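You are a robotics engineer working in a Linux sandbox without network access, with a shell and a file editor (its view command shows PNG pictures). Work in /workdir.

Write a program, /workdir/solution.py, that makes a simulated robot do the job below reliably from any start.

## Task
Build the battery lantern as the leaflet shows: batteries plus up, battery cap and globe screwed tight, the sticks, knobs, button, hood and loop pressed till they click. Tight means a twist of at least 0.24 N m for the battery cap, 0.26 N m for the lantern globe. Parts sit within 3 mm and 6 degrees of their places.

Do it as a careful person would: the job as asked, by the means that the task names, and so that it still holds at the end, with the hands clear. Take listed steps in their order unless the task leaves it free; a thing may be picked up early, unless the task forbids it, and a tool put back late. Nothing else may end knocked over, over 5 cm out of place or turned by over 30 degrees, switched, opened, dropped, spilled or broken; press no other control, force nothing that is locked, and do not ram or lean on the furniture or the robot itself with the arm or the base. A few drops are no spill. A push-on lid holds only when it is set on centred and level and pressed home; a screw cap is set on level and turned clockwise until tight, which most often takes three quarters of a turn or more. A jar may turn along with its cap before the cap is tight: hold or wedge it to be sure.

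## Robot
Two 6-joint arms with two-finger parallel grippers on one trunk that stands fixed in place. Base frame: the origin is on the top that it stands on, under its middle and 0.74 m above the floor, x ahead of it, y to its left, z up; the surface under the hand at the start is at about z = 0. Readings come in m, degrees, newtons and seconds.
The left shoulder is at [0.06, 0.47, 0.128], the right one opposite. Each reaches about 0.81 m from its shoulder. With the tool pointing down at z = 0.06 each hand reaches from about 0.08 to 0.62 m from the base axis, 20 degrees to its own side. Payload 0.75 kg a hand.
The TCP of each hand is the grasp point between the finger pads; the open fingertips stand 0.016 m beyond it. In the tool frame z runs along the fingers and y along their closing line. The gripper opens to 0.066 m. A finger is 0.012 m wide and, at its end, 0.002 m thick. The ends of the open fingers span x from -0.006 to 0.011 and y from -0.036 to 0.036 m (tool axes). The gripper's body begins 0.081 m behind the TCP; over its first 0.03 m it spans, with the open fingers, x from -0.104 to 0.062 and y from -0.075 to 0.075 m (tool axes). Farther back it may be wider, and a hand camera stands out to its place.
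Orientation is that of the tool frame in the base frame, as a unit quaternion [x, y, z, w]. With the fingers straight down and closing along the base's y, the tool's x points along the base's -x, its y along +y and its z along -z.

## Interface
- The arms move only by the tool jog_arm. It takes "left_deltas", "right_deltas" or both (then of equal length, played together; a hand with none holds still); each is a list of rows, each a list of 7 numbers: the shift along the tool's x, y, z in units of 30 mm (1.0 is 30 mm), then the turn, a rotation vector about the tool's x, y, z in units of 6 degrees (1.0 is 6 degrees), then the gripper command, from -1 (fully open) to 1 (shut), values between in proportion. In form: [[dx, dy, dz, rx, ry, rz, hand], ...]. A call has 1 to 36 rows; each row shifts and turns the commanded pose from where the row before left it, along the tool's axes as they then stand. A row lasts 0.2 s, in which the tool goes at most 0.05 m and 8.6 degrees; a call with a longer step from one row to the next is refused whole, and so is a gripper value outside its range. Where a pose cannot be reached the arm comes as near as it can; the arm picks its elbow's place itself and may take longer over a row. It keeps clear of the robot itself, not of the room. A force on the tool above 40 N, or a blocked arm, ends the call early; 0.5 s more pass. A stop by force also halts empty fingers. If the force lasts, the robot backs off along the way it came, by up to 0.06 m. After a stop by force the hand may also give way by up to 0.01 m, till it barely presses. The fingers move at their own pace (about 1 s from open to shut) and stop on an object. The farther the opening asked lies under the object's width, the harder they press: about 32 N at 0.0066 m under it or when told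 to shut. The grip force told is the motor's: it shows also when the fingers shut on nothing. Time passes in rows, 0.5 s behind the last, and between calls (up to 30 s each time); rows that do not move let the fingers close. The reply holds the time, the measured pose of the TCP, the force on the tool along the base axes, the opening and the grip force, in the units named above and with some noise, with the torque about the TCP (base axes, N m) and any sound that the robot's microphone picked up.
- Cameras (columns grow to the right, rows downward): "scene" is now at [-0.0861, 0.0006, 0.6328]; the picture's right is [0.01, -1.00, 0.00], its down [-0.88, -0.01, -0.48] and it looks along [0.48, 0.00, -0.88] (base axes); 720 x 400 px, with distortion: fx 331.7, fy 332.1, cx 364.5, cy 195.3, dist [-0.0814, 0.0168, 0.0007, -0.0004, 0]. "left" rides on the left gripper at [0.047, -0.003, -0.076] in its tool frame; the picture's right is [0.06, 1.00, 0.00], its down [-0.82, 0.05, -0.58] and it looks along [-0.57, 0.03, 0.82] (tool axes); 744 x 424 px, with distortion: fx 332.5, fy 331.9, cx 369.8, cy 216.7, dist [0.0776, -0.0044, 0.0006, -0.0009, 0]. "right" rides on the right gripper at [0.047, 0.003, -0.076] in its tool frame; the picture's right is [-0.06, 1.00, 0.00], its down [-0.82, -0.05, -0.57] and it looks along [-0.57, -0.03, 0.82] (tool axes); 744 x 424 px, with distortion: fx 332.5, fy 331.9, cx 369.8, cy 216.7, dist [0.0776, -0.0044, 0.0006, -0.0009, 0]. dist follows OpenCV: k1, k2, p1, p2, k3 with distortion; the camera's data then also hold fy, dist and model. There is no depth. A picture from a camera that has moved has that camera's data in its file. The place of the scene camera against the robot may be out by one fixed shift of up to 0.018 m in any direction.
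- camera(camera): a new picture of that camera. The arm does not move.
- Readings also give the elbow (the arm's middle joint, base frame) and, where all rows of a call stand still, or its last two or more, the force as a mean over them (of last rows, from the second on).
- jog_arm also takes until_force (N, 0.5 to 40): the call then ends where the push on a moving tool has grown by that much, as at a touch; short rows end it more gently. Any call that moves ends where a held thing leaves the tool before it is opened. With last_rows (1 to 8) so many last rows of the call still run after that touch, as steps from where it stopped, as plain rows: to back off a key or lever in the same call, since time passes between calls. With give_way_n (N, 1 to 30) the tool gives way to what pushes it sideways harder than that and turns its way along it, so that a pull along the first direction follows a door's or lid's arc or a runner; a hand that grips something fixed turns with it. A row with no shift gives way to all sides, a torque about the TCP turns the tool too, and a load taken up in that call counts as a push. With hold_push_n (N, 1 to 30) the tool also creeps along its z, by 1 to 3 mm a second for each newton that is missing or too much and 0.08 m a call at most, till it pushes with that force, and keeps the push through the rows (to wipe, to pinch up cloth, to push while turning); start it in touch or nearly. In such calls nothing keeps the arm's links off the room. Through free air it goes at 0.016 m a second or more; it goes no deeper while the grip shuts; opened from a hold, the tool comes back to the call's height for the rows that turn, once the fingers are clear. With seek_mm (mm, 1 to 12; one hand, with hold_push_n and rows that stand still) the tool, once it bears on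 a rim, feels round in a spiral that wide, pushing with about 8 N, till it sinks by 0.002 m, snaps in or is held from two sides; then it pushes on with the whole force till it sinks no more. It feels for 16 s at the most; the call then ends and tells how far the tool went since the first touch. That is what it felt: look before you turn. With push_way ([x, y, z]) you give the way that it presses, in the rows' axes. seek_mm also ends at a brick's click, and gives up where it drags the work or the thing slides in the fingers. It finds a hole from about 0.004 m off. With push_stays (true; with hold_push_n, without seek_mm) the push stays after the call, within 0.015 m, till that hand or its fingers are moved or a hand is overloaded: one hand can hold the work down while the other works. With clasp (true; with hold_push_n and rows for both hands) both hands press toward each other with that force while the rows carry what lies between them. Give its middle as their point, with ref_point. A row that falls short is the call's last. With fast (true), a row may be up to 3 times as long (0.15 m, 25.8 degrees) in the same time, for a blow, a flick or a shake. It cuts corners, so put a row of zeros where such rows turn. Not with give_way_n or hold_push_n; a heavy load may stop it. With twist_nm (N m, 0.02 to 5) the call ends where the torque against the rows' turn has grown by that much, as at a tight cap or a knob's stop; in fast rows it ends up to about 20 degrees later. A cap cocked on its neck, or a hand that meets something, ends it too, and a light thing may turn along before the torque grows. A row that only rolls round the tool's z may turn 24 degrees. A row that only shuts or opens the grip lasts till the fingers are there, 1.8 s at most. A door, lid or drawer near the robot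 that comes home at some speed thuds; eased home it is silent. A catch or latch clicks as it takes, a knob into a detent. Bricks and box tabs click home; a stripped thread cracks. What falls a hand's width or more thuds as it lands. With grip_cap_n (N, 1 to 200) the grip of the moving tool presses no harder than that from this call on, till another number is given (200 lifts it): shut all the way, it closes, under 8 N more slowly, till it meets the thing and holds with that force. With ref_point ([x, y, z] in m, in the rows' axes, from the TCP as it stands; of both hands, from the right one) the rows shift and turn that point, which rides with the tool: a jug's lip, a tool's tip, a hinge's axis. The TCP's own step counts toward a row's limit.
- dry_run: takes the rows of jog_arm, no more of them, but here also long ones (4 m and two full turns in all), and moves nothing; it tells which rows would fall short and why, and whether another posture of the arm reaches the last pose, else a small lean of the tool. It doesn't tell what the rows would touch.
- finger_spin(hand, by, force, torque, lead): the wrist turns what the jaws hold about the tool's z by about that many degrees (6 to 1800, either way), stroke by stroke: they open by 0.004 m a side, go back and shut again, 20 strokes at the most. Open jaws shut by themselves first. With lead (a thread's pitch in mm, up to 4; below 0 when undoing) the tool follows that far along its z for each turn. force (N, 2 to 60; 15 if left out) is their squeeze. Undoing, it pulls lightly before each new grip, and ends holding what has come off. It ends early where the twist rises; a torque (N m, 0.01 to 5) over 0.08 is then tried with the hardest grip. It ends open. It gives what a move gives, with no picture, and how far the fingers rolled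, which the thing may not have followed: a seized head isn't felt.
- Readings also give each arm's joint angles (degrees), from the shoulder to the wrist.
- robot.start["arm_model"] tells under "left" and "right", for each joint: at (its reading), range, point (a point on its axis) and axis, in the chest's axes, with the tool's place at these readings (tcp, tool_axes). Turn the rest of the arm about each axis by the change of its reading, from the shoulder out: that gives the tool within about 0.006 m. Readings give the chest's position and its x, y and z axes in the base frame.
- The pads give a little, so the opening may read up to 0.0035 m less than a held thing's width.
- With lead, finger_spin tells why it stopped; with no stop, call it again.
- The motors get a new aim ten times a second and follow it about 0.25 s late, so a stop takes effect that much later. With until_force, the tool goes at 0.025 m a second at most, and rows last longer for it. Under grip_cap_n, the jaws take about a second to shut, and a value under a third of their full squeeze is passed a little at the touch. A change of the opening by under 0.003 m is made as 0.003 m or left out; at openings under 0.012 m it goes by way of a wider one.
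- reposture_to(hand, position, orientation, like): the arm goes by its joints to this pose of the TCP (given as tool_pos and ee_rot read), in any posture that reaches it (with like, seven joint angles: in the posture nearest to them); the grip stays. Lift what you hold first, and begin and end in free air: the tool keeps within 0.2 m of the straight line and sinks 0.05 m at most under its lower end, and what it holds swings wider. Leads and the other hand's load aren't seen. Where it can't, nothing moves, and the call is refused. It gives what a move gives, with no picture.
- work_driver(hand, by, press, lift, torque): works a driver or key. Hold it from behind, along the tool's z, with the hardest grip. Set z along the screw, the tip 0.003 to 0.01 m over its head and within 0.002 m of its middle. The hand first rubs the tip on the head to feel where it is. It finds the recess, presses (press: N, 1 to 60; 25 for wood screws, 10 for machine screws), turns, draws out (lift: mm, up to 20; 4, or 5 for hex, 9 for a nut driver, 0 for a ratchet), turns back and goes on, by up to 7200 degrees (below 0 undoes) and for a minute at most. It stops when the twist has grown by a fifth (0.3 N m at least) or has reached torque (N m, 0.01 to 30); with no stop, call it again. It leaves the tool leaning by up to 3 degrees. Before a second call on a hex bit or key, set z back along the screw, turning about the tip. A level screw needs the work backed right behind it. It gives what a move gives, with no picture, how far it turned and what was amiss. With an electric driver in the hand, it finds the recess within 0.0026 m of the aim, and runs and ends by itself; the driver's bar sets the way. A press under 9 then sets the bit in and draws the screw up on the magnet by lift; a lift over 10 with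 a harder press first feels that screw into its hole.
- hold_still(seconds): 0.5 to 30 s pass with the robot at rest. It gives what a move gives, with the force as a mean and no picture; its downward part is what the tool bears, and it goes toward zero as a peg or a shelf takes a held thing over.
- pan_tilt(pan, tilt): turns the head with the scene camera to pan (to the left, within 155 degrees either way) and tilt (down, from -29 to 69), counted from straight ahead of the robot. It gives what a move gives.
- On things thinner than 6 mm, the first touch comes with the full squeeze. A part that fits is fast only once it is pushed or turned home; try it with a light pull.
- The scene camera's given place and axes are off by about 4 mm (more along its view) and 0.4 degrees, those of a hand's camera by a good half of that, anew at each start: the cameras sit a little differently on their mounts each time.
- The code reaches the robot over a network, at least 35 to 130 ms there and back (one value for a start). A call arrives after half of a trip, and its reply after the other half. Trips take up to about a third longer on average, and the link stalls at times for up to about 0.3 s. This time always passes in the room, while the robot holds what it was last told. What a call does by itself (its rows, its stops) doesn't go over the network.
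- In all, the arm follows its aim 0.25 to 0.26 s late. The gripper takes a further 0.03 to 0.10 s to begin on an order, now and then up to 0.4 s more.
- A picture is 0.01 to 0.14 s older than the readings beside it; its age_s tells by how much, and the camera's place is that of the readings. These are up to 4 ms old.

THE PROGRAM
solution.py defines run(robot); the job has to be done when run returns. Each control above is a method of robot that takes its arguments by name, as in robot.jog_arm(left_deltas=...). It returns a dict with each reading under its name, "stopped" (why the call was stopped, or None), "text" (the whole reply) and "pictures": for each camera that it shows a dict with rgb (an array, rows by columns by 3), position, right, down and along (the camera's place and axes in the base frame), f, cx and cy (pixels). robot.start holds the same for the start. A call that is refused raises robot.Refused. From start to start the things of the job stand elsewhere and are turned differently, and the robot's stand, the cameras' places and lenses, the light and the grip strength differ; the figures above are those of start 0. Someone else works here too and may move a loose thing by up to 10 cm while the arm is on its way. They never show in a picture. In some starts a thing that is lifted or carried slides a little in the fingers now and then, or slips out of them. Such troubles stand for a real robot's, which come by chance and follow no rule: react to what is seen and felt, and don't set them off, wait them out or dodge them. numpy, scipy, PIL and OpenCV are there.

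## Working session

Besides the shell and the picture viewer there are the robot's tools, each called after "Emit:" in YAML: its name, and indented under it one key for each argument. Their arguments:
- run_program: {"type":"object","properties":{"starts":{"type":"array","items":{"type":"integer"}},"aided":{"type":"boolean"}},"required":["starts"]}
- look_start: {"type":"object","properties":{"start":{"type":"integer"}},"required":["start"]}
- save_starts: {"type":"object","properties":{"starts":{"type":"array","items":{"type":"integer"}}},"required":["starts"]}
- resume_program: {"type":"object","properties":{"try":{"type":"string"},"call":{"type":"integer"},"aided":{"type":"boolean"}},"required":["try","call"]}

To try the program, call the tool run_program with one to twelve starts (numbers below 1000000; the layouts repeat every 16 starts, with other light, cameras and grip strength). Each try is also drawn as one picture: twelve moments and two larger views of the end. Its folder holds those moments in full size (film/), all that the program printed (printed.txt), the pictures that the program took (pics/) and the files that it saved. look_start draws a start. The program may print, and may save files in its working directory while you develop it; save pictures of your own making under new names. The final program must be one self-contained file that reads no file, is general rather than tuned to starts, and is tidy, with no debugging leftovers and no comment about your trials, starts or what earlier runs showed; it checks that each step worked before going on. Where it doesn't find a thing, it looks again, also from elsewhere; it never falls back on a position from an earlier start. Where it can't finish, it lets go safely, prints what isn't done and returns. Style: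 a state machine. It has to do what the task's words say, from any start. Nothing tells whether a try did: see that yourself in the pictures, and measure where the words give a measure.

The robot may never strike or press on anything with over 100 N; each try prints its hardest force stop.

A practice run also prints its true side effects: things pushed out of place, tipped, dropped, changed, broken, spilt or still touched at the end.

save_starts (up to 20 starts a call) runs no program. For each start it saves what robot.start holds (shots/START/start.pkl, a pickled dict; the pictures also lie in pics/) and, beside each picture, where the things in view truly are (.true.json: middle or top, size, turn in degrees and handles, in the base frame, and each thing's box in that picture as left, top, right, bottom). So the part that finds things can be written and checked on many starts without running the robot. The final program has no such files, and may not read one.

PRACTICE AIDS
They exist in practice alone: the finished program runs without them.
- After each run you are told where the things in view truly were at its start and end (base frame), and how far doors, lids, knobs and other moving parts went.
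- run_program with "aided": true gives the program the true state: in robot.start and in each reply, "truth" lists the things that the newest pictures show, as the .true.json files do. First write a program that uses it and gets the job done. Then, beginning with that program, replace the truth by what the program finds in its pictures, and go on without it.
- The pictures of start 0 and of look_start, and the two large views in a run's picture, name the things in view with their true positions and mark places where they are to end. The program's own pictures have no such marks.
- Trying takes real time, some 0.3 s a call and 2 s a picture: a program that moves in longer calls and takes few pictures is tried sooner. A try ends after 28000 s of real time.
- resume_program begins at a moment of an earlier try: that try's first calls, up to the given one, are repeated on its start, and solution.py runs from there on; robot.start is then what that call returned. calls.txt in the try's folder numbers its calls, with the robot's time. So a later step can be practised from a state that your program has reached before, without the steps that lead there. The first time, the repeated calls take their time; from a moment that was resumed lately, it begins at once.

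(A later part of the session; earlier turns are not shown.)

```bash
cd /workdir && wc -l src/*.py && cat src/d_motion.py
```

```text
   349 src/a_geo.py
   224 src/b_models.py
    63 src/c_arm.py
   210 src/d_motion.py
   138 src/e_space.py
    62 src/f_calibrate.py
   195 src/g_detect.py
   266 src/h_scene.py
   164 src/i_plan.py
   566 src/j_job.py
  2237 total

class Setback(Exception):
    """Something did not go as planned."""


class Overload(Setback):
    """The force on the tool, or a blocked arm, has ended a move."""


class Link:
    """The robot's controls, with the newest readings and the number of clicks heard, less those that came undone."""

    def __init__(self, robot):
        self.robot, self.state, self.clicks = robot, robot.start, 0

    def call(self, control, **arguments):
        self.state = getattr(self.robot, control)(**arguments)
        for sound in re.findall("snap|click|pop", " ".join(re.findall("heard:.*", self.state["text"]))):
            self.clicks += -1 if sound == "pop" else 1
        return self.state

    def view(self, camera):
        return View(self.robot.camera(camera=camera)["pictures"][camera])


class Arm:
    """One arm with soft joints. Motor angles are as read; joint angles and tool frames are the true ones, as far as the
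    flaws are known: an offset for each joint, and the sag of shoulder, elbow and wrist under the arm's weight.
    """

    PLAY = np.array([0.22, 0.65, 0.45, 0.15, 0.15, 0.3]) * DEG
    DROOP = np.array([0, 0.4, -0.2, 0, 0.1, 0]) * DEG
    FINE = np.array([0.05, 0.12, 0.12, 0.1, 0.1, 0.3]) * DEG
    STIFFNESS = np.array([92, 330, 260, 49, 86, 30])

    def __init__(self, link, side):
        self.link, self.side = link, side
        self.chain = Chain(link.state, side)
        self.flaws = np.zeros(9)
        self.mount = self.told_mount = inverse(self.read_tool) @ View(link.state["pictures"][side]).frame
        self.pictures = 1
        self.grip = 1 - self.width / 0.033
        self.forget()

    def read(self, name):
        return np.array(self.link.state[f"{self.side}_{name}"], float)

    @property
    def width(self):
        return min(float(self.read("width")), 0.066)

    @property
    def read_tool(self):
        return pose(Rotation.from_quat(self.read("ee_rot")).as_matrix(), self.read("tool_pos"))

    @property
    def motors(self):
        return self.chain.backward(self.read_tool)

    @property
    def joints(self):
        return self.motors + self.bend(self.motors, self.flaws)

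    @property
    def tool(self):
        return self.chain.forward(self.joints)

    def bend(self, motors, flaws):
        return flaws[:6] + self.chain.weight(motors) * np.r_[0, flaws[6:9], flaws[8], 0]

    def tool_at(self, motors, flaws):
        return self.chain.forward(motors + self.bend(motors, flaws))

    def motors_for(self, joints):
        return joints - self.bend(joints - self.flaws[:6], self.flaws)

    def joints_for(self, tools):
        return self.chain.backward(tools)

    def look(self):
        """A picture of the hand's camera, placed by the calibrated arm and screened by its fingers."""
        view = self.link.view(self.side)
        self.pictures += 1
        self.told_mount = nudged(self.told_mount, change_between(inverse(self.read_tool) @ view.frame, self.told_mount) / self.pictures)
        view.motors = self.chain.backward(view.frame @ inverse(self.told_mount))
        view.tool = self.tool_at(view.motors, self.flaws)
        view.frame, view.screens = view.tool @ self.mount, finger_screens(self.width, view.tool)
        return view

    def forget(self):
        """Takes the command to be where the arm is."""
        self.aim, self.droop = self.motors, self.DROOP.copy()

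    def jog(self, rows):
        """Sends rows; tells whether the command went all the way."""
        reply = self.link.call("jog_arm", **{f"{self.side}_deltas": rows})
        short = "out of reach" in reply["text"]
        if reply["stopped"] or short:
            self.forget()
        if reply["stopped"]:
            raise (Setback if "left the tool" in reply["stopped"] else Overload)(reply["stopped"])
        return not short

    def rows(self, aims, pace):
        """The rows that lead the command through the given motor angles."""
        passed = [self.aim]
        for aim in aims:
            frames = self.chain.forward(np.linspace(passed[-1], aim, 9))
            steps = np.array([change_between(after, before) for before, after in zip(frames, frames[1:])])
            count = 8 * (np.linalg.norm(steps.reshape(8, 2, 3), axis=2) / [0.047, 8.2 * DEG]).max() / pace
            passed += list(np.linspace(passed[-1], aim, max(1, int(np.ceil(count))) + 1)[1:])
        frames = self.chain.forward(np.array(passed))
        steps = [inverse(before) @ after for before, after in zip(frames, frames[1:])]
        return [[*(step[:3, 3] / 0.03).tolist(), *(turn_of(step[:3, :3]) / (6 * DEG)).tolist(), self.grip] for step in steps]

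    def reaches(self, path):
        """Whether the robot would follow the way through some joint angles."""
        reply = self.link.robot.dry_run(**{f"{self.side}_deltas": self.rows(self.motors_for(np.array(path)), 3)[:36]})
        return not any("fall short" in name for name in reply)

    def send(self, aims, pace):
        """Leads the command through motor angles; tells whether it got there."""
        rows = self.rows(aims, pace)
        if not all(self.jog(rows[first:first + 36]) for first in range(0, len(rows), 36)):
            return False
        self.aim = aims[-1]
        return True

    def follow(self, path, pace=1.0, learn=0.7):
        """Goes through joint angles, leading each joint by its play, and rests in the middle of the play."""
        if np.isnan(path).any():
            raise Setback("the way leads out of reach")
        goal, aims, ways = self.motors, [], np.zeros(6)
        for motors in self.motors_for(np.array(path)):
            moving = abs(motors - goal) > self.FINE
            ways, goal = np.where(moving, np.sign(motors - goal), ways), np.where(moving, motors, goal)
            aims.append(goal + ways * self.PLAY - self.droop)
        if self.send(aims + [aims[-1], goal - self.droop], pace):
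            self.droop += learn * (self.motors - goal)
            if abs(self.droop - self.DROOP).max() > 2.5 * DEG:
                note("rebased", self.droop / DEG)
                self.aim, self.droop = self.aim + self.droop - self.DROOP, self.DROOP.copy()

    def line(self, goal, step=0.015):
        """Joint angles along the straight way to a tool frame."""
        here = self.tool
        change = change_between(goal, here)
        count = int(np.linalg.norm(change[:3]) / step + np.linalg.norm(change[3:]) / 0.15) + 1
        return self.joints_for(np.array([nudged(here, change * (index + 1) / count) for index in range(count)]))

    def slide(self, goal, pace=0.5, touching=False):
        self.follow(self.line(goal), pace, 0 if touching else 0.7)

    def rise(self, height):
        """Goes straight up, as far as that keeps the elbow bent."""
        path = self.line(shifted(self.tool, UP * height), 0.008)
        path = path[path[:, 2] > self.chain.crook + 12 * DEG]
        if len(path):
            self.follow(path, 0.5)

    def settle(self, goal, across=0.8 * MM, along=1.5 * MM, point=PAD, tries=6):
        """Corrects the tool's place until a point of the tool is near enough to where it should be."""
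        for _ in range(tries):
            miss = apply(self.tool, point) - apply(goal, point)
            if np.linalg.norm(miss[:2]) < across and abs(miss[2]) < along:
                return
            self.follow([self.joints_for(goal)])

    def lower(self, goal, point=PAD, stride=2.5 * MM):
        """Goes down to a tool frame in strides, each aimed anew; tells whether it got there without meeting anything."""
        free, stalls = self.read("force")[2], 0
        height = apply(self.tool, point)[2] - apply(goal, point)[2]
        while height > 0.7 * MM and stalls < 3:
            droop = self.droop.copy()
            self.follow([self.joints_for(shifted(goal, UP * max(height - stride, 0)))])
            before, height = height, apply(self.tool, point)[2] - apply(goal, point)[2]
            stalls = stalls + 1 if before - height < 0.4 * MM else 0
            note("   v", show(change_between(self.tool @ pose(None, point), goal @ pose(None, point)))[:3], self.read("force"))
            if self.read("force")[2] > free + 3.5:
                self.droop = droop
                return False
        return stalls < 3

    def seek(self, force):
        """Feels round for a hole under the held part, and pushes it in."""
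        self.link.call("jog_arm", **{f"{self.side}_deltas": [[0] * 6 + [self.grip]] * 3}, hold_push_n=force, seek_mm=4,
                       push_way=(-self.read_tool[2, :3]).tolist())
        self.forget()

    def untangle(self, joints):
        """Goes to a posture by the robot's own means if the elbow or the wrist has folded over."""
        if abs(self.read("joint angles")[[0, 1, 3, 4, 5, 6]] * DEG - self.motors).max() > 8 * DEG:
            tool = self.chain.forward(joints)
            self.link.call("reposture_to", hand=self.side, position=tool[:3, 3].tolist(), like=np.insert(joints / DEG, 2, 0).tolist(),
                           orientation=Rotation.from_matrix(tool[:3, :3]).as_quat().tolist())
            self.forget()

    def open_to(self, width):
        self.grip = float(np.clip(1 - width / 0.033, -1, 1))
        self.jog([[0] * 6 + [self.grip]])

    def press(self, goal, force, point=PAD):
        """Aims so far beyond a tool frame that the joints' springs give a force at a point; tells whether the robot bore it."""
        joints = self.joints_for(goal)
        torques = self.chain.jacobian(joints).T @ np.r_[force, np.cross(goal[:3, :3] @ point, force)]
        wind = torques / self.STIFFNESS
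        try:
            return self.send([self.motors_for(joints) + wind + np.clip(2 * wind, -self.PLAY, self.PLAY) - self.droop] * 2, 0.15)
        except Overload:
            return False
```

```bash
cd /workdir && cat src/c_arm.py && cat exp/dbg.py exp/x4.py && cat build.py
```

```text
# ---------------------------------------------------------------- the arms

def about(axis, angles):
    """Rotations about the y (1) or z (2) axis by an array of angles."""
    first, second = (2, 0) if axis == 1 else (0, 1)
    result = np.zeros(np.shape(angles) + (3, 3))
    result[..., axis, axis] = 1
    result[..., first, first] = result[..., second, second] = np.cos(angles)
    result[..., second, first], result[..., first, second] = np.sin(angles), -np.sin(angles)
    return result


class Chain:
    """The kinematics of one arm. Joints: waist, shoulder, elbow, forearm roll, wrist pitch, wrist roll."""

    def __init__(self, start, side):
        model = start["arm_model"][side]
        points = np.array(model["point"]) + start["chest position"]
        self.shoulder, elbow, wrist = points[1], points[3], points[5]
        tool = np.array(model["tcp"]) + start["chest position"]
        self.upper, self.fore, self.hand = (np.linalg.norm(b - a) for a, b in
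                                            ((self.shoulder, elbow), (elbow, wrist), (wrist, tool)))
        outward = np.cross(model["axis"][1], UP)
        self.crook = np.arctan2((elbow - self.shoulder) @ outward, elbow[2] - self.shoulder[2]) - model["at"][1] * DEG
        self.limits = np.array(model["range"])[[0, 1, 3, 4, 5, 6]] * DEG

    def links(self, joints):
        """Elbow, wrist and the tool's frame for an array of joint angles."""
        q = np.moveaxis(np.asarray(joints), -1, 0)
        waist = about(2, q[0])
        elbow = self.shoulder + self.upper * (waist @ about(1, q[1] + self.crook))[..., 2]
        forearm = waist @ about(1, q[1] + q[2])
        wrist = elbow + self.fore * forearm[..., 2]
        tool = np.zeros(q.shape[1:] + (4, 4))
        tool[..., :3, :3] = forearm @ about(2, q[3]) @ about(1, q[4]) @ about(2, q[5])
        tool[..., :3, 3], tool[..., 3, 3] = wrist + self.hand * tool[..., :3, 2], 1
        return elbow, wrist, tool

    def forward(self, joints):
        return self.links(joints)[2]

    def backward(self, tools):
        """Joint angles for an array of tool frames; nan where the arm is too short."""
        reach = tools[..., :3, 3] - self.hand * tools[..., :3, 2] - self.shoulder
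        distance = np.linalg.norm(reach, axis=-1)
        with np.errstate(invalid="ignore"):
            bend = np.arccos((distance ** 2 - self.upper ** 2 - self.fore ** 2) / (2 * self.upper * self.fore))
        waist = np.arctan2(reach[..., 1], reach[..., 0])
        lean = np.arccos(reach[..., 2] / distance) - np.arctan2(self.fore * np.sin(bend), self.upper + self.fore * np.cos(bend))
        rest = np.swapaxes(about(2, waist) @ about(1, lean + bend), -1, -2) @ tools[..., :3, :3]
        return np.stack([waist, lean - self.crook, bend + self.crook, np.arctan2(rest[..., 1, 2], rest[..., 0, 2]),
                         np.arccos(np.clip(rest[..., 2, 2], -1, 1)), np.arctan2(rest[..., 2, 1], -rest[..., 2, 0])], -1)

    def jacobian(self, joints):
        here = self.forward(joints)
        return np.array([change_between(self.forward(joints + step * 1e-6), here) for step in np.eye(6)]).T / 1e-6

    def weight(self, joints):
        """The lever of the arm's own weight about each joint, in metres."""
        elbow, wrist, tool = self.links(np.asarray(joints)[..., None, :] + np.eye(7, 6, -1) * 1e-6)
        heights = (elbow[..., 2] + wrist[..., 2] + tool[..., 2, 3]) / 2
        return (heights[..., :1] - heights[..., 1:]) / 1e-6
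import pickle,time,sys,types,os
np.set_printoptions(suppress=True,precision=2,linewidth=200)
LOG=open('log.txt','w',buffering=1)
def show(x): return np.round(np.asarray(x)*[1e3,1e3,1e3,57.296,57.296,57.296],1)
def note(*a): print('  ',*[round(float(x),4 if abs(x)<.1 else 2) if isinstance(x,(float,np.floating)) else x for x in a],file=LOG)
NC=[0]; VIEWS=[]
class Spy:
    def __init__(s,r): s.r=r; s.start=r.start; s.Refused=r.Refused
    def __getattr__(s,n):
        def f(**a):
            r=getattr(s.r,n)(**a); NC[0]+=1
            extra=[l for l in r['text'].split('\n') if l and not l.startswith(('t:','left_','right_','chest','head','stops so','left joints','right joints'))]
            if extra and n!='camera' and (n!='dry_run' or 'short' in r['text']): print('   >>',NC[0],n,' | '.join(extra)[:260],file=LOG)
            return r
        return f
_look=Arm.look
def look(self):
    v=_look(self); VIEWS.append(dict(call=NC[0],side=self.side,frame=v.frame,tool=v.tool,width=self.width)); print('   [pic',NC[0],']',file=LOG); return v
Arm.look=look
_print=print
LOST=[]
def print(*a,**k):
    if 'is to be seen' in str(a): LOST.append(1)
    _print(*a,**k)
    if 'file' not in k: _print('!!',*a,file=LOG)
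def dump(job,state):
    t=job.table; P=lambda p:None if p is None else (p.kind.name,p.frame,p.score,p.moves,p.troubles)
    d=dict(state=state.__name__,resume=job.resume.__name__,arms=[{k:v for k,v in a.__dict__.items() if k not in('link','chain')} for a in job.arms],
      table=dict(foot=t.foot,rack=t.rack,leaflets=t.leaflets,clutter=t.clutter),lists={k:[P(p) for p in getattr(t,k)] for k in('loose','fitted','phantoms')},
      job={k:v for k,v in job.__dict__.items() if k not in('link','arms','table','arm','step','part','move','resume')},clicks=job.link.clicks,arm=job.arms.index(job.arm),
      step=job.step and STEPS.index(job.step),part=P(job.part),pi=t.loose.index(job.part) if job.part in t.loose else None,
      move=job.move and (job.arms.index(job.move.arm),job.move.grasp,job.move.stop,job.move.cost),call=NC[0])
    CK[NC[0]]=pickle.dumps(d); pickle.dump((CK,VIEWS),open('ck.pkl','wb'))
CK={}
def trace(job,state):
    print(f'{NC[0]} t={job.link.state["t"]:.0f} cpu={time.process_time():.0f} {state.__name__} {job.step.kind.name if job.step else ""}',file=LOG); dump(job,state)
    if STOP and STOP(job,state) or LOST: raise SystemExit
STOP=None
def restore(robot,path,call):
    d=pickle.loads(pickle.load(open(path,'rb'))[0][call]); st=pickle.load(open('/workdir/shots/0/start.pkl','rb')); real=robot.start
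    robot.start={**st,**{k:v for k,v in real.items() if k!='pictures'}}; job=Job(robot); K={k.name:k for k in KINDS}; NC[0]=call
    def P(p):
        if p is None: return None
        q=Part(K[p[0]],p[1],p[2]); q.moves,q.troubles=p[3:]; return q
    for a,x in zip(job.arms,d['arms']): a.__dict__.update(x)
    job.table.__dict__.update(d['table']); job.__dict__.update(d['job']); job.link.clicks=d['clicks']
    for k,v in d['lists'].items(): setattr(job.table,k,[P(p) for p in v])
    job.arm=job.arms[d['arm']]; job.step=None if d['step'] is None else STEPS[d['step']]; job.part=P(d['part']) if d['pi'] is None else job.table.loose[d['pi']]
    job.move=d['move'] and Move(job.arms[d['move'][0]],*d['move'][1:]); job.resume=getattr(job,d.get('resume','survey'))
    if job.step and job.held is not None and job.step.kind not in (CAP,LOOP): job.held=squared(job.held)
    return job,getattr(job,d['state'])
def pick(t):
    T=lambda r,c:[float(l.split()[1]) for l in open(f'/workdir/runs/{r}/calls.txt') if l.split()[0]==str(c)][0]
    r,c=min(RESUME,key=lambda x:abs(T(*x)-t)); note('resumed',r,c,T(r,c),t); return f'/workdir/runs/{r}/ck.pkl',c
def run(robot):
    robot=Spy(robot); job,state=(Job(robot),None) if not RESUME else restore(robot,*pick(robot.start['t']))
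    try: job.run(state)
    except SystemExit: pass
    except Exception:
        import traceback; traceback.print_exc(file=LOG); _print(traceback.format_exc()[-600:])
RESUME=None
STOP=lambda job,state: job.setbacks>4
import glob,sys
parts=[open(f).read() for f in sorted(glob.glob('/workdir/src/*.py'))]
for f in sys.argv[1:]: parts.append(open(f).read())
open('/workdir/solution.py','w').write('\n'.join(p.rstrip('\n')+'\n' for p in parts))
```

```bash
cd /workdir && cat src/j_job.py
```

```text
# ---------------------------------------------------------------- the job

GAZES = [(0, 62), (35, 58), (-35, 58), (0, 45)]
TIGHT_TWIST = 0.36
PUSHES = (7, 12, 18, 24, 30, 35)
TIPS = np.array([2.7, 0, 16]) * MM
CROWNS = {RING: (0.052, 0.008), HOOD: (0.016, 0.029), LOOP: (0.007, 0.012)}
PATIENCE = 10


def parking(arm):
    return arm.joints_for(pose(DOWN, [0.3, 0.52 * np.sign(arm.chain.shoulder[1]), 0.24]))


class Job:
    """The state machine: each state does its work, checks it and returns the next state."""

    def __init__(self, robot):
        self.link = Link(robot)
        self.arms = [Arm(self.link, side) for side in ("left", "right")]
        self.table = Table(self.arms)
        self.head_shift, self.gaze, self.scent = np.zeros(3), None, np.array([0.35, 0.1, 0])
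        self.arm, self.step, self.seat, self.part, self.move = self.arms[0], None, None, None, None
        self.held = self.goal = self.lookout = None
        self.resume, self.setbacks, self.tries, self.clicks = self.start, 0, 0, 0
        self.sharpness, self.reviewed, self.tight, self.slipped = 0, False, False, False

    def run(self, state=None):
        state = state or self.start
        while state:
            trace(self, state)
            try:
                state = state()
            except (Setback, self.link.robot.Refused) as setback:
                print(f"Setback in {state.__name__}: {setback}")
                self.setbacks += 1
                state = self.recover if self.setbacks < PATIENCE + 4 else None
        left = [step.kind.name for step in STEPS if len(self.table.has(step.kind)) < len(step.seats)]
        print("Not done: " + ", ".join(left) if left else "The lantern is built.")

    # ---- moves and looks that the states share

    @property
    def holding(self):
        return self.held is not None and self.arm.width > max(0.3 * self.step.kind.width, self.step.kind.width - 6 * MM)

    @property
    def clicked(self):
        return self.step.fastening == "click" and self.link.clicks > self.clicks

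    def go(self, arm, joints):
        points = hand_points(max(arm.width, 0.033 * (1 - arm.grip)))
        if self.held is not None and arm is self.arm:
            points = np.vstack([points, apply(self.held, self.step.kind.points)])
        way = route(arm, joints, points, self.table.blocks())
        if way is None:
            raise Setback("no clear way")
        arm.follow(way)

    def park(self, but=None):
        for arm in self.arms:
            if arm is not but and abs(arm.joints - parking(arm)).max() > 5 * DEG:
                self.go(arm, parking(arm))

    def head_view(self, gaze=GAZES[0]):
        if gaze != self.gaze:
            self.link.call("pan_tilt", pan=gaze[0], tilt=gaze[1])
            self.gaze = gaze
        view = self.link.view("scene")
        view.frame = shifted(view.frame, self.head_shift)
        return view

    def peer(self, arm, point, distance, near, solids=(), pitches=(-40, -25, -10, 5, 20)):
        """A hand's view of a point, from a roomy posture near the given one from which nothing hides it."""
        self.park(but=arm)
        tools = viewing_tools(arm, point, (distance, distance + 0.03), pitches, 18, 22 * DEG)
        joints = arm.joints_for(tools)
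        costs = strain(arm, joints, hand_points(0.066), self.table.blocks()) + 3 * np.nan_to_num(((joints - near) ** 2).sum(1))
        best = [index for index in np.argsort(costs)[:24] if np.isfinite(costs[index])]
        probes = point + circle(0.008, 0, 6)
        best.sort(key=lambda index: costs[index] + 12 * hidden(probes, (tools[index] @ arm.mount)[:3, 3], solids).mean())
        for index in best[:8]:
            if arm.reaches([raised(arm, joints[index], 0.14), joints[index]]):
                arm.grip = -1.0
                self.go(arm, joints[index])
                return arm.look()
        return None

    def see_held(self, view, widely=False):
        """Measures how the part sits in the fingers, if it shows about as plainly as before; returns how plainly."""
        kind, guess = self.step.kind, view.tool @ self.held
        fit = Fit(kind.shape, view, guess, grip_spread(view.tool, guess, 2, 3))
        if widely and fit.quality < max(kind.sharpness, 0.85 * self.sharpness):
            pads = apply(view.tool, PAD)
            tilted = [pose(turn(view.tool[:3, 1] * angle * DEG), pads) @ shifted(guess, -pads) for angle in range(-24, 25, 8)]
            fits = [Fit(kind.shape, view, frame, grip_spread(view.tool, frame, 6, 6), search=20) for frame in tilted]
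            fit = max([fit] + [other for other in fits if other.quality > fit.quality + 0.1], key=lambda fit: fit.quality)
        note("held", fit.quality, fit.count, show(change_between(inverse(view.tool) @ fit.frame, self.held)), self.arm.width)
        if fit.quality > (0.3 if widely else 0.72 * self.sharpness):
            self.held = inverse(view.tool) @ fit.frame
        return fit.quality

    def see_seat(self, view, with_part=False):
        """Where the seat is in this view, by the lantern as far as it is built, and if wanted by the part that sits on it."""
        shape, screens = self.table.lantern_shape(self.seat), view.screens
        if with_part:
            shape.join(self.step.kind.shape, inverse(self.seat) @ self.part.frame)
        view.screens = screens + self.table.solids(self.part if with_part else None)
        view.screens += [] if self.held is None else self.step.kind.shape.placed(view.tool @ self.held)
        fit = Fit(shape, view, self.seat, spread([1.8, 1.8, 0.3], 0.25), scales=(6, 4, 3, 2, 1.5, 1, 1))
        note("seat", fit.quality, fit.count, show(change_between(fit.frame, self.seat)), np.sqrt(np.diag(fit.covariance))[:3] * 1e3)
        if fit.quality < 0.34 and fit.count > 100:
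            moved = Fit(shape, view, self.seat, spread([12, 12, 2], [2, 2, 6]), search=70, scales=(8, 8, 6, 5, 4, 3, 2, 1.5, 1, 1))
            note("moved", moved.quality, moved.count, show(change_between(moved.frame, self.seat)))
            change = change_between(moved.frame, self.seat) * [1, 1, 0, 0, 0, 1]
            if moved.quality > max(0.34, fit.quality + 0.12) and np.linalg.norm(change * [1, 1, 1, 1, 1, 0.06]) > 5 * MM:
                self.table.foot, self.seat = nudged(self.seat, change) @ inverse(self.seat) @ self.table.foot, nudged(self.seat, change)
                raise Setback("the lantern has moved")
        view.screens = screens
        return fit.frame if fit.quality > 0.25 else self.seat

    def see_fitted(self, view):
        """The part's frame relative to its seat, or None if it is not seen there."""
        step, kind, seat = self.step, self.step.kind, self.see_seat(view)
        view.screens = view.screens + self.table.lantern_shape(seat).placed(seat)
        turns = spins(24)[:8] if kind is CAP else spins(18)[:9] if kind is LOOP else spins(1)
        fit = None
        for heights, covariance in (({0, step.proud}, spread([1.5, 1.5, 2], [1.5, 1.5, 10])), ({step.proud / 2, step.proud, step.clear}, spread(4, [7, 7, 10]))):
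            if fit is None or fit.quality < kind.sharpness:
                fits = [Fit(kind.shape, view, shifted(seat, UP * height) @ spin, covariance, scales=(6, 4, 3, 2, 1, 1)) for height in heights for spin in turns]
                fit = max([other for other in fits if fit is None or other.quality > fit.quality + 0.1], key=lambda fit: fit.quality, default=fit)
        note("measured", fit.quality, fit.count, show(change_between(fit.frame, seat)))
        return inverse(seat) @ fit.frame if fit.quality > kind.sharpness * (1.05 if self.slipped else 0.8) and fit.count > 20 else None

    def place_of(self, height):
        """The tool's frame that holds the part at a height over its seat."""
        return shifted(self.goal, UP * height)

    def miss(self, goal, point):
        """How far a point of the tool is beside and over the place that it has in a goal frame."""
        shift = apply(self.arm.tool, point) - apply(goal, point)
        return np.linalg.norm(shift[:2]), shift[2]

    def bear_down(self, goal, point, forces=PUSHES):
        """Presses harder and harder until the part clicks or the hand strays, and then eases off without pulling."""
        for force in forces:
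            aside, over = self.miss(goal, point)
            if self.clicked or aside > 4.5 * MM or over < -(3 + force / 6) * MM or not self.arm.press(shifted(goal, UP * over), -force * UP, point):
                break
            note("push", force, show(change_between(self.arm.tool @ pose(None, point), goal @ pose(None, point))), self.arm.read("force"))
        self.arm.press(self.arm.tool, -4 * UP, point)

    def hover(self, tools, opening, height, twist=0):
        """Brings the better arm to a height over one of some tool frames, given relative to the seat, from which it can also
        twist about the seat; returns that frame as seen from there."""
        blocks, ends = self.table.blocks(self.part), np.array([self.seat @ pose(turn(UP * angle)) @ tools for angle in (0, twist)])
        costs = np.array([efforts(arm, ends, opening, blocks, height).max(0) + 2 * (arm is not self.arm) for arm in self.arms])
        if not np.isfinite(costs.min()):
            raise Setback(f"no hand can stand over the {self.step.kind.name}")
        side, index = np.unravel_index(costs.argmin(), costs.shape)
        arm = self.arm = self.arms[side]
        self.park(but=arm)
        arm.open_to(0.066)
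        self.go(arm, arm.joints_for(shifted(self.seat @ tools[index], UP * height)))
        tool = self.see_seat(arm.look(), with_part=True) @ tools[index]
        arm.settle(shifted(tool, UP * height), 1.2 * MM, 4 * MM, tries=3)
        return tool

    def let_go(self, width, top):
        """Opens the fingers and lifts their tips over a height, and on until they have room to open all the way."""
        arm, self.held = self.arm, None
        arm.open_to(width)
        skin = apply(arm.tool, np.vstack([hand_points(opening) for opening in np.linspace(width, 0.066, 4)]))
        lifts = max(top - skin[:, 2].min(), 0) + np.arange(0.012, 0.08, 0.004)
        spare = clearance(skin + lifts[:, None, None] * UP, self.table.blocks(self.part)).min(1)
        arm.rise(lifts[np.minimum(spare, 0.008).argmax()])

    # ---- getting ready

    def start(self):
        for arm in self.arms:
            arm.grip = -1.0
            arm.follow([parking(arm)])
        return self.find_foot

    def find_foot(self):
        for gaze in GAZES:
            view = self.head_view(gaze)
            for found in Chart(view, body_screens(self.arms)).candidates(FOOT)[:1]:
                fit = Fit(FOOT.shape, view, found.frame, spread(10, [0.4, 0.4, 3]), scales=(3, 2, 1.5, 1, 1))
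                if found.score > 0.45 and fit.quality > 0.4:
                    self.head_shift = self.head_shift - UP * fit.frame[2, 3]
                    self.table.foot = pose(turn(UP * heading(fit.frame[:3, 0])), fit.frame[:3, 3] * [1, 1, 0])
                    view = self.head_view()
                    self.table.furnish(view)
                    self.table.survey(view)
                    self.resume = self.calibrate
                    return self.calibrate
        raise Setback("the lantern's foot is not in view")

    def calibrate(self):
        foot, sightings = self.table.foot, {arm: [] for arm in self.arms}
        for arm, seen in sightings.items():
            self.arm, views = arm, []
            postures = calibration_postures(arm, foot, self.table.blocks())
            for joints in postures:
                self.go(arm, joints)
                views.append(arm.look())
                fit = Fit(FOOT.shape, views[-1], foot, spread(10, 3), search=80 if len(seen) < 3 else 25, scales=(8, 6, 5, 4, 3, 2, 1.5, 1, 1))
                if fit.quality > 0.45:
                    seen.append((views[-1].motors, inverse(views[-1].frame) @ fit.frame))
                if len(views) in (1, len(postures)):
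                    fit_mount(arm, views)
                foot = fit_flaws(sightings, foot)
            self.park()
            note("calibrated", len(seen), arm.flaws / DEG, foot[:3, 3])
            if len(seen) < 4:
                raise Setback("the hand's camera does not find the foot")
        shift = (foot - self.table.foot)[:3, 3]
        self.head_shift = self.head_shift + shift
        self.table.shift(shift)
        self.table.foot, self.resume = foot, self.survey
        return self.choose

    def choose(self):
        self.step = next((step for step in STEPS if len(self.table.has(step.kind)) < len(step.seats)), None)
        if self.step is None:
            return self.finish
        self.seat, self.setbacks = next_seat(self.table, self.step), 0
        return self.survey

    # ---- finding and taking a part

    def wanted(self):
        """The loose part of the step's kind that has given the least trouble."""
        return min((part for part in self.table.loose if part.kind is self.step.kind),
                   key=lambda part: part.troubles - part.score, default=None)

    def survey(self):
        self.park()
        self.table.survey(self.head_view())
        return self.inspect if self.wanted() else self.search

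    def search(self):
        """Looks for a part that the head does not see: with the head turned, then with the hands."""
        table = self.table
        for gaze in GAZES[1:3]:
            chart = table.chart(self.head_view(gaze))
            chart.crop()
            table.track(chart, np.inf)
            table.discover(chart, table.phantoms, 0.55)
            if self.wanted():
                return self.inspect
        spots = [np.array([x, y, 0]) for x in (0.06, 0.22, 0.38, 0.54) for y in np.linspace(-0.5, 0.5, 6)] + [table.foot[:3, 3]]
        for spot in [self.scent] + sorted(spots, key=lambda spot: np.linalg.norm(spot - self.scent)):
            self.arm = table.nearest_arm(spot)
            near = self.arm.joints_for(pose(DOWN, [0.3, spot[1], 0.2])) + [0, 0, 0, 0, 0, (0, 1.5, -1.5)[self.setbacks % 3]]
            view = self.peer(self.arm, spot, 0.28, near, table.screens())
            if view:
                chart = table.chart(view, self.arm, middle=spot, half=(0.3, 0.3))
                chart.crop()
                table.track(chart, np.inf)
                table.discover(chart, [part for part in table.phantoms if part.troubles > 1], 0.5)
                if self.setbacks and not self.wanted():
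                    table.hunt(self.step.kind, view, self.arm, spot)
                if self.wanted():
                    return self.inspect
        raise Setback(f"no {self.step.kind.name} is to be seen")

    def inspect(self):
        """Looks at the part from close by, with the arm that is likely to take it."""
        part = self.part = self.wanted()
        guesses = moves(self.table, self.step, part, self.seat, 1)
        self.arm = guesses[0].arm if guesses else self.table.nearest_arm(part.middle)
        near = self.arm.joints_for(part.frame @ guesses[0].grasp) if guesses else self.arm.joints
< truncated lines 277-310 >
...fit.quality, fit.count, show(change_between(fit.frame, part.frame)), fit.frame[:3, 3] * 1e3)
        part.troubles += 1
        if fit.quality < kind.sharpness - 0.17 and fit.count > 15:
            raise Setback(f"the {kind.name} is no longer there")
        tool, part.frame = follower(part.frame, fit.frame) @ tool, fit.frame if kind is BATTERY else right_way_round(kind, fit.frame, view)
        if part.frame[:3, 2] @ fit.frame[:3, 2] < 0:
            return self.plan
        arm.settle(shifted(tool, UP * over), 2 * MM, 4 * MM, tries=2)
        if not arm.lower(shifted(tool, UP * 2 * MM), stride=10 * MM) and arm.tool[2, 3] > tool[2, 3] + 4 * MM:
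            raise Setback("something is in the fingers' way")
        arm.settle(tool, 1 * MM, 1.2 * MM, tries=3)
        note("at grasp", show(change_between(arm.tool, tool)), arm.droop / DEG)
        arm.open_to(0)
        note("width", arm.width)
        if abs(arm.width + 1.2 * MM - kind.width) > min(3 * MM, 0.6 * kind.width):
            self.let_go(opening, tool[2, 3] + over - 0.02)
            raise Setback(f"the fingers missed the {kind.name}")
        self.held = clamped(kind, inverse(arm.tool) @ part.frame)
        self.table.loose.remove(part)
        arm.rise(0.035)
        self.lookout, self.sharpness, self.tries = arm.joints, 0, 0
        self.clicks, self.tight, self.slipped = self.link.clicks, False, False
        return self.review

    def review(self):
        """Sees how the part sits in the fingers, against the plain table."""
        self.reviewed = self.sharpness > 0
        if self.reviewed:
            self.go(self.arm, self.lookout)
        self.sharpness = self.see_held(self.arm.look(), widely=True)
        if not self.holding:
            raise Setback(f"the {self.step.kind.name} is not in the fingers")
        if self.sharpness < self.step.kind.sharpness - 0.3 and self.move.stop is None:
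            raise Setback(f"the {self.step.kind.name} does not sit in the fingers as it should")
        return self.aim if self.move.stop is None else self.put_down

    def laying_tool(self):
        """A tool frame that leaves the held part on the bare table: in a usual rest if that can be, else leaning, else in any rest."""
        arm, kind, blocks = self.arm, self.step.kind, self.table.blocks()
        usual = list(table_rests(kind, free_spots(self.table, self.part, [arm.tool[:3, 3]])))
        usual[:0] = [] if self.move.stop is None else [self.move.stop[None]]
        roomy = free_spots(self.table, self.part, [home_ground(arm)], 4)
        others = [np.concatenate([pose(None, spot) @ kind.placings(rest) for spot in roomy]) for rest, _ in kind.rests]
        tipping = [(lean, gap, others[:1]) for lean, gap in ((30, 0), (40, 0), (50, 8), (54, 27)) if kind is REFLECTOR]
        for lean, gap, choices in [(0, 0, usual), (0, 4, usual), (8, 0, usual), (20, 4, usual), *tipping, (0, 0, others), (20, 4, others), (45, 10, others)]:
            for rests in choices:
                tools = pose(None, UP * gap * MM) @ np.vstack([laying_tools(kind, self.held, rests, way * DEG) for way in {lean, -lean}])
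                costs = efforts(arm, tools, kind.opening, blocks, 0.03, 0.45) + whims(self.part.moves, len(tools))
                for index in np.argsort(costs)[:4]:
                    if np.isfinite(costs[index]) and arm.reaches(arm.joints_for(np.array([shifted(tools[index], UP * 0.03), tools[index]]))):
                        note("laying", lean, gap, costs[index], (tools[index] @ self.held)[2, 2])
                        return tools[index]
        raise Setback(f"no place to put the {kind.name} down")

    def put_down(self):
        """Leaves the held part on the table, for a new grip."""
        arm, part, tool = self.arm, self.part, self.laying_tool()
        self.go(arm, arm.joints_for(shifted(tool, UP * 0.022)))
        if arm.lower(shifted(tool, UP * 5 * MM), stride=9 * MM):
            arm.lower(shifted(tool, -UP * 1.5 * MM))
        part.frame, part.moves, part.troubles, part.score = tool @ self.held, part.moves + 1, 0, 1
        part.frame = settled(part)
        note("put down", show(change_between(arm.tool, tool)), part.middle)
        self.table.loose.append(part)
        self.let_go(part.kind.opening, apply(part.frame, part.kind.points)[:, 2].max())
        self.setbacks += part.moves > 5
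        return self.survey if self.setbacks < PATIENCE else self.finish

    # ---- fitting it

    def aim(self):
        """Brings the part over its seat and measures both in one picture."""
        arm, step, blocks = self.arm, self.step, self.table.blocks()
        for leans in ((0,), (-3, 3)):
            tools = np.vstack([self.seat @ step.turns @ pose(turn(self.held[1, :3] * lean * DEG)) @ inverse(self.held) for lean in leans])
            costs = efforts(arm, pose(None, UP * step.proud) @ tools, step.opening, blocks, step.clear - step.proud + 0.012, 0.3)
            if np.isfinite(costs.min()):
                break
        else:
            raise Setback(f"the {step.kind.name} cannot be set on in this grip")
        self.goal, planned = tools[costs.argmin()], self.held
        posts = np.array([shifted(self.place_of(step.clear + 0.012), self.goal[:3, 1] * side * step.peek) for side in (-1, 1)])
        post = posts[efforts(arm, posts, arm.width, blocks, 0, 1).argmin()]
        self.go(arm, arm.joints_for(post))
        arm.settle(post, 2 * MM, 2 * MM, tries=2)
        view = arm.look()
        if self.see_held(view) < 0.72 * self.sharpness and not self.reviewed:
            return self.review
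        target = self.see_seat(view) @ inverse(self.seat) @ self.goal @ planned
        self.goal = follower(self.goal @ self.held, target) @ self.goal
        if step.peek:
            arm.slide(self.place_of(step.clear + 0.012))
        return self.hook if step.fastening == "hook" else self.insert

    def insert(self):
        """Lowers the part into its seat; where it meets a rim, it is lifted and tried again, and at last it feels its way."""
        arm, step, bottom = self.arm, self.step, self.held[:3, 3]
        for feeling in (False, False, step.kind is not STICK or self.tries > 0):
            arm.slide(self.place_of(step.clear + 4.5 * MM))
            arm.settle(self.place_of(step.clear + 4.5 * MM), 0.7 * MM, 2 * MM, bottom, tries=3)
            note("over seat", show(change_between(arm.tool @ self.held, self.goal @ self.held)), arm.droop / DEG)
            stages = ((step.clear - 3 * MM, 2.5 * MM), (step.home + 4 * MM, 8 * MM), (step.proud - 1.5 * MM, 2.5 * MM))
            if not all(arm.lower(self.place_of(height), bottom, stride) for height, stride in stages):
                if feeling and self.miss(self.goal, bottom)[1] > step.home:
                    arm.seek(7)
                    arm.lower(self.place_of(step.proud - 1.5 * MM), bottom)
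            note("set on", feeling, show(change_between(arm.tool @ self.held, self.goal @ self.held)), arm.read("force"))
            aside, over = self.miss(self.goal, bottom)
            if aside < 3.5 * MM and over < step.home or self.clicked:
                return self.push if step.fastening == "click" and step.kind is not LOOP else self.release
        return self.back_off

    def back_off(self):
        """Lifts the part out again, for a new look at it."""
        self.arm.rise(max(self.step.clear + 0.012 - self.miss(self.goal, self.held[:3, 3])[1], 0.005))
        self.tries += 1
        if self.tries > 2:
            raise Setback(f"the {self.step.kind.name} does not go in")
        return self.review

    def hook(self):
        """Hooks the ring's low, far side over the neck, draws it up to the neck, and lowers and levels it there."""
        arm, middle, away = self.arm, self.held[:3, 3], -unit(self.goal[:3, 1] * [1, 1, 0])
        tool = self.place_of(self.step.clear)
        arm.slide(shifted(tool, UP * 8 * MM + away * 2 * MM))
        arm.settle(shifted(tool, UP * 8 * MM + away * 2 * MM), point=middle)
        arm.slide(shifted(tool, -UP * 2 * MM + away * 2 * MM), touching=True)
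        for sink in (3 * MM, 4.5 * MM, 6 * MM):
            arm.press(shifted(tool, -UP * sink), -2 * UP - 1.5 * away, middle)
            note("hooked", show(change_between(arm.tool @ self.held, self.goal @ self.held)), arm.read("force"))
        pads = apply(arm.tool, PAD)
        arm.slide(pose(turn(np.cross(away, UP) * 4 * DEG), pads + 0.8 * MM * (UP + away)) @ shifted(arm.tool, -pads), touching=True)
        note("levelled", show(change_between(arm.tool @ self.held, self.goal @ self.held)), arm.read("force"))
        return self.release

    def push(self):
        """Presses the part home in the fingers. One that neither clicks nor slides in them is not in its seat."""
        self.bear_down(self.goal, self.held[:3, 3])
        aside, over = self.miss(self.goal, self.held[:3, 3])
        note("eased", aside * 1e3, over * 1e3, self.arm.read("force"))
        return self.release if self.clicked or aside < 4.5 * MM and (over < 0 or self.tries > 0) else self.back_off

    def release(self):
        step = self.step
        self.expect_in_seat()
        self.let_go(step.opening, self.seat[2, 3] + step.proud + step.kind.height)
        return self.examine

    def expect_in_seat(self):
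        self.part.frame, self.tries, self.resume = shifted(self.seat, UP * self.step.proud), 0, self.examine
        self.table.loose.append(self.part)

    def examine(self):
        """Sees how the part sits on the lantern, if need be also from the side, and what it still needs."""
        arm, step, kind = self.arm, self.step, self.step.kind
        arm.open_to(0.066)
        for sideways in (False, True):
            view = self.peer(arm, apply(self.seat, kind.middle), 0.15 + kind.height / 3, arm.joints, pitches=(-10, -25)) if sideways else arm.look()
            seen = self.see_fitted(view) if view else None
            if seen is not None:
                self.part.frame = self.seat @ seen
                aside, over, lean = np.linalg.norm(seen[:2, 3]), seen[2, 3], lean_of(seen)
                done = step.fastening in ("drop", "hook") or self.tight or self.tries > 2
                if done and aside < 3 * MM and over < 4 * MM and lean < 6 * DEG:
                    return self.record
                if aside < 3.5 * MM and over < step.home + 2 * MM and self.tries <= 2 and not self.clicked and (sideways or not done):
                    self.tries += 1
                    return self.screw if step.fastening == "screw" else self.poke
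            if self.clicked:
                return self.record
        if seen is None:
            self.table.loose.remove(self.part)
        self.resume, self.scent = self.survey, self.seat[:3, 3] * [1, 1, 0]
        raise Setback(f"the {kind.name} is not in its seat")

    def poke(self):
        """Presses the part home with the fingertips; the loop is first turned across the foot."""
        step, kind = self.step, self.step.kind
        opening, crown = CROWNS.get(kind, (0, kind.height))
        sitting = inverse(self.seat) @ self.part.frame
        over, yaw = max(sitting[2, 3], step.proud), (heading(sitting[:3, 0]) + np.pi / 2) % np.pi - np.pi / 2
        leans = [pose(lean, UP * crown - lean @ TIPS) for lean in (turn([0, pitch * DEG, 0]) @ DOWN for pitch in range(-20, 21, 10))]
        turns = pose(turn(UP * yaw)) @ spins(4)[1::2] if kind is LOOP else spins(24)
        height = over + kind.height - crown + 0.014
        tool = self.hover((turns[:, None] @ leans).reshape(-1, 4, 4), max(opening, 0.012), height, -yaw * (kind is LOOP))
        arm = self.arm
        arm.open_to(opening + 0.02 * (kind is LOOP))
        arm.lower(shifted(tool, UP * (over + 4 * MM)), TIPS, 6 * MM)
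        if kind is LOOP:
            arm.open_to(opening)
            tool = pose(turn(-UP * yaw), apply(tool, TIPS)) @ shifted(tool, -apply(tool, TIPS))
            arm.slide(shifted(tool, UP * (over + 4 * MM)))
        if not arm.lower(shifted(tool, -UP * 4 * MM), TIPS) and self.miss(tool, TIPS)[1] < over + 5 * MM:
            if kind is LOOP:
                arm.open_to(0)
            self.bear_down(tool, TIPS, PUSHES if step.fastening == "click" else PUSHES[:1])
        note("poked", show(change_between(arm.tool, tool)))
        self.let_go(opening + 0.02 * (kind is LOOP), self.seat[2, 3] + over + kind.height)
        return self.examine

    def screw(self):
        """Turns the part until the twist rises, in short goes, with the hand set back on its axis for each."""
        step, turned, stops = self.step, 0, 0
        over = step.proud if self.tries == 1 else np.clip(self.part.frame[2, 3] - self.seat[2, 3], 0, step.proud)
        tool = self.hover(spins(24) @ pose(DOWN, UP * (step.kind.height - 0.014 + over)), 0.066, 0.038)
        arm = self.arm
        while stops < 2 and turned < 1500:
            level = shifted(tool, -UP * min(turned / 360 * 3 * MM, over))
            arm.slide(level)
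            arm.settle(level, tries=4)
            reply = self.link.call("finger_spin", hand=arm.side, by=200, lead=3, torque=TIGHT_TWIST)
            note("spin", reply["fingers rolled"], reply["strokes"], show(change_between(arm.tool, level)), arm.width)
            arm.forget()
            arm.open_to(0.066)
            turned += reply["fingers rolled"]
            stops = stops + 1 if "twist" in reply["text"] else 0
        self.tight = stops == 2
        self.let_go(0.066, self.seat[2, 3] + step.kind.height)
        return self.examine

    def record(self):
        """Counts the part as fitted."""
        part, fastening = self.part, self.step.fastening
        if fastening == "click" and not self.clicked or fastening == "screw" and not self.tight:
            print(f"The {part.kind.name} is in its seat, but it was not felt to {'click' if fastening == 'click' else 'tighten'}.")
        spin = heading((inverse(self.seat) @ part.frame)[:3, 0]) if part.kind is CAP else 0
        part.frame = inverse(self.table.foot) @ self.seat @ pose(turn(UP * spin))
        self.table.loose.remove(part)
        self.table.fitted.append(part)
        self.resume = self.survey
        return self.choose

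    # ---- endings

    def recover(self):
        """Gets the hand free and, if it still holds a part, leaves that on the table."""
        arm = self.arm
        if self.holding:
            arm.rise(0.03)
            self.move.stop = None
            return self.put_down
        if self.held is not None:
            self.held, self.slipped, self.scent = None, True, arm.tool[:3, 3] * [1, 1, 0]
            if np.linalg.norm((self.scent - self.seat[:3, 3])[:2]) < 0.07:
                self.expect_in_seat()
        arm.open_to(min(arm.width + 0.008, 0.066))
        arm.untangle(parking(arm))
        arm.rise(0.05)
        return self.resume if self.setbacks < PATIENCE else self.finish

    def finish(self):
        self.park()
        return None


def run(robot):
    Job(robot).run()
```

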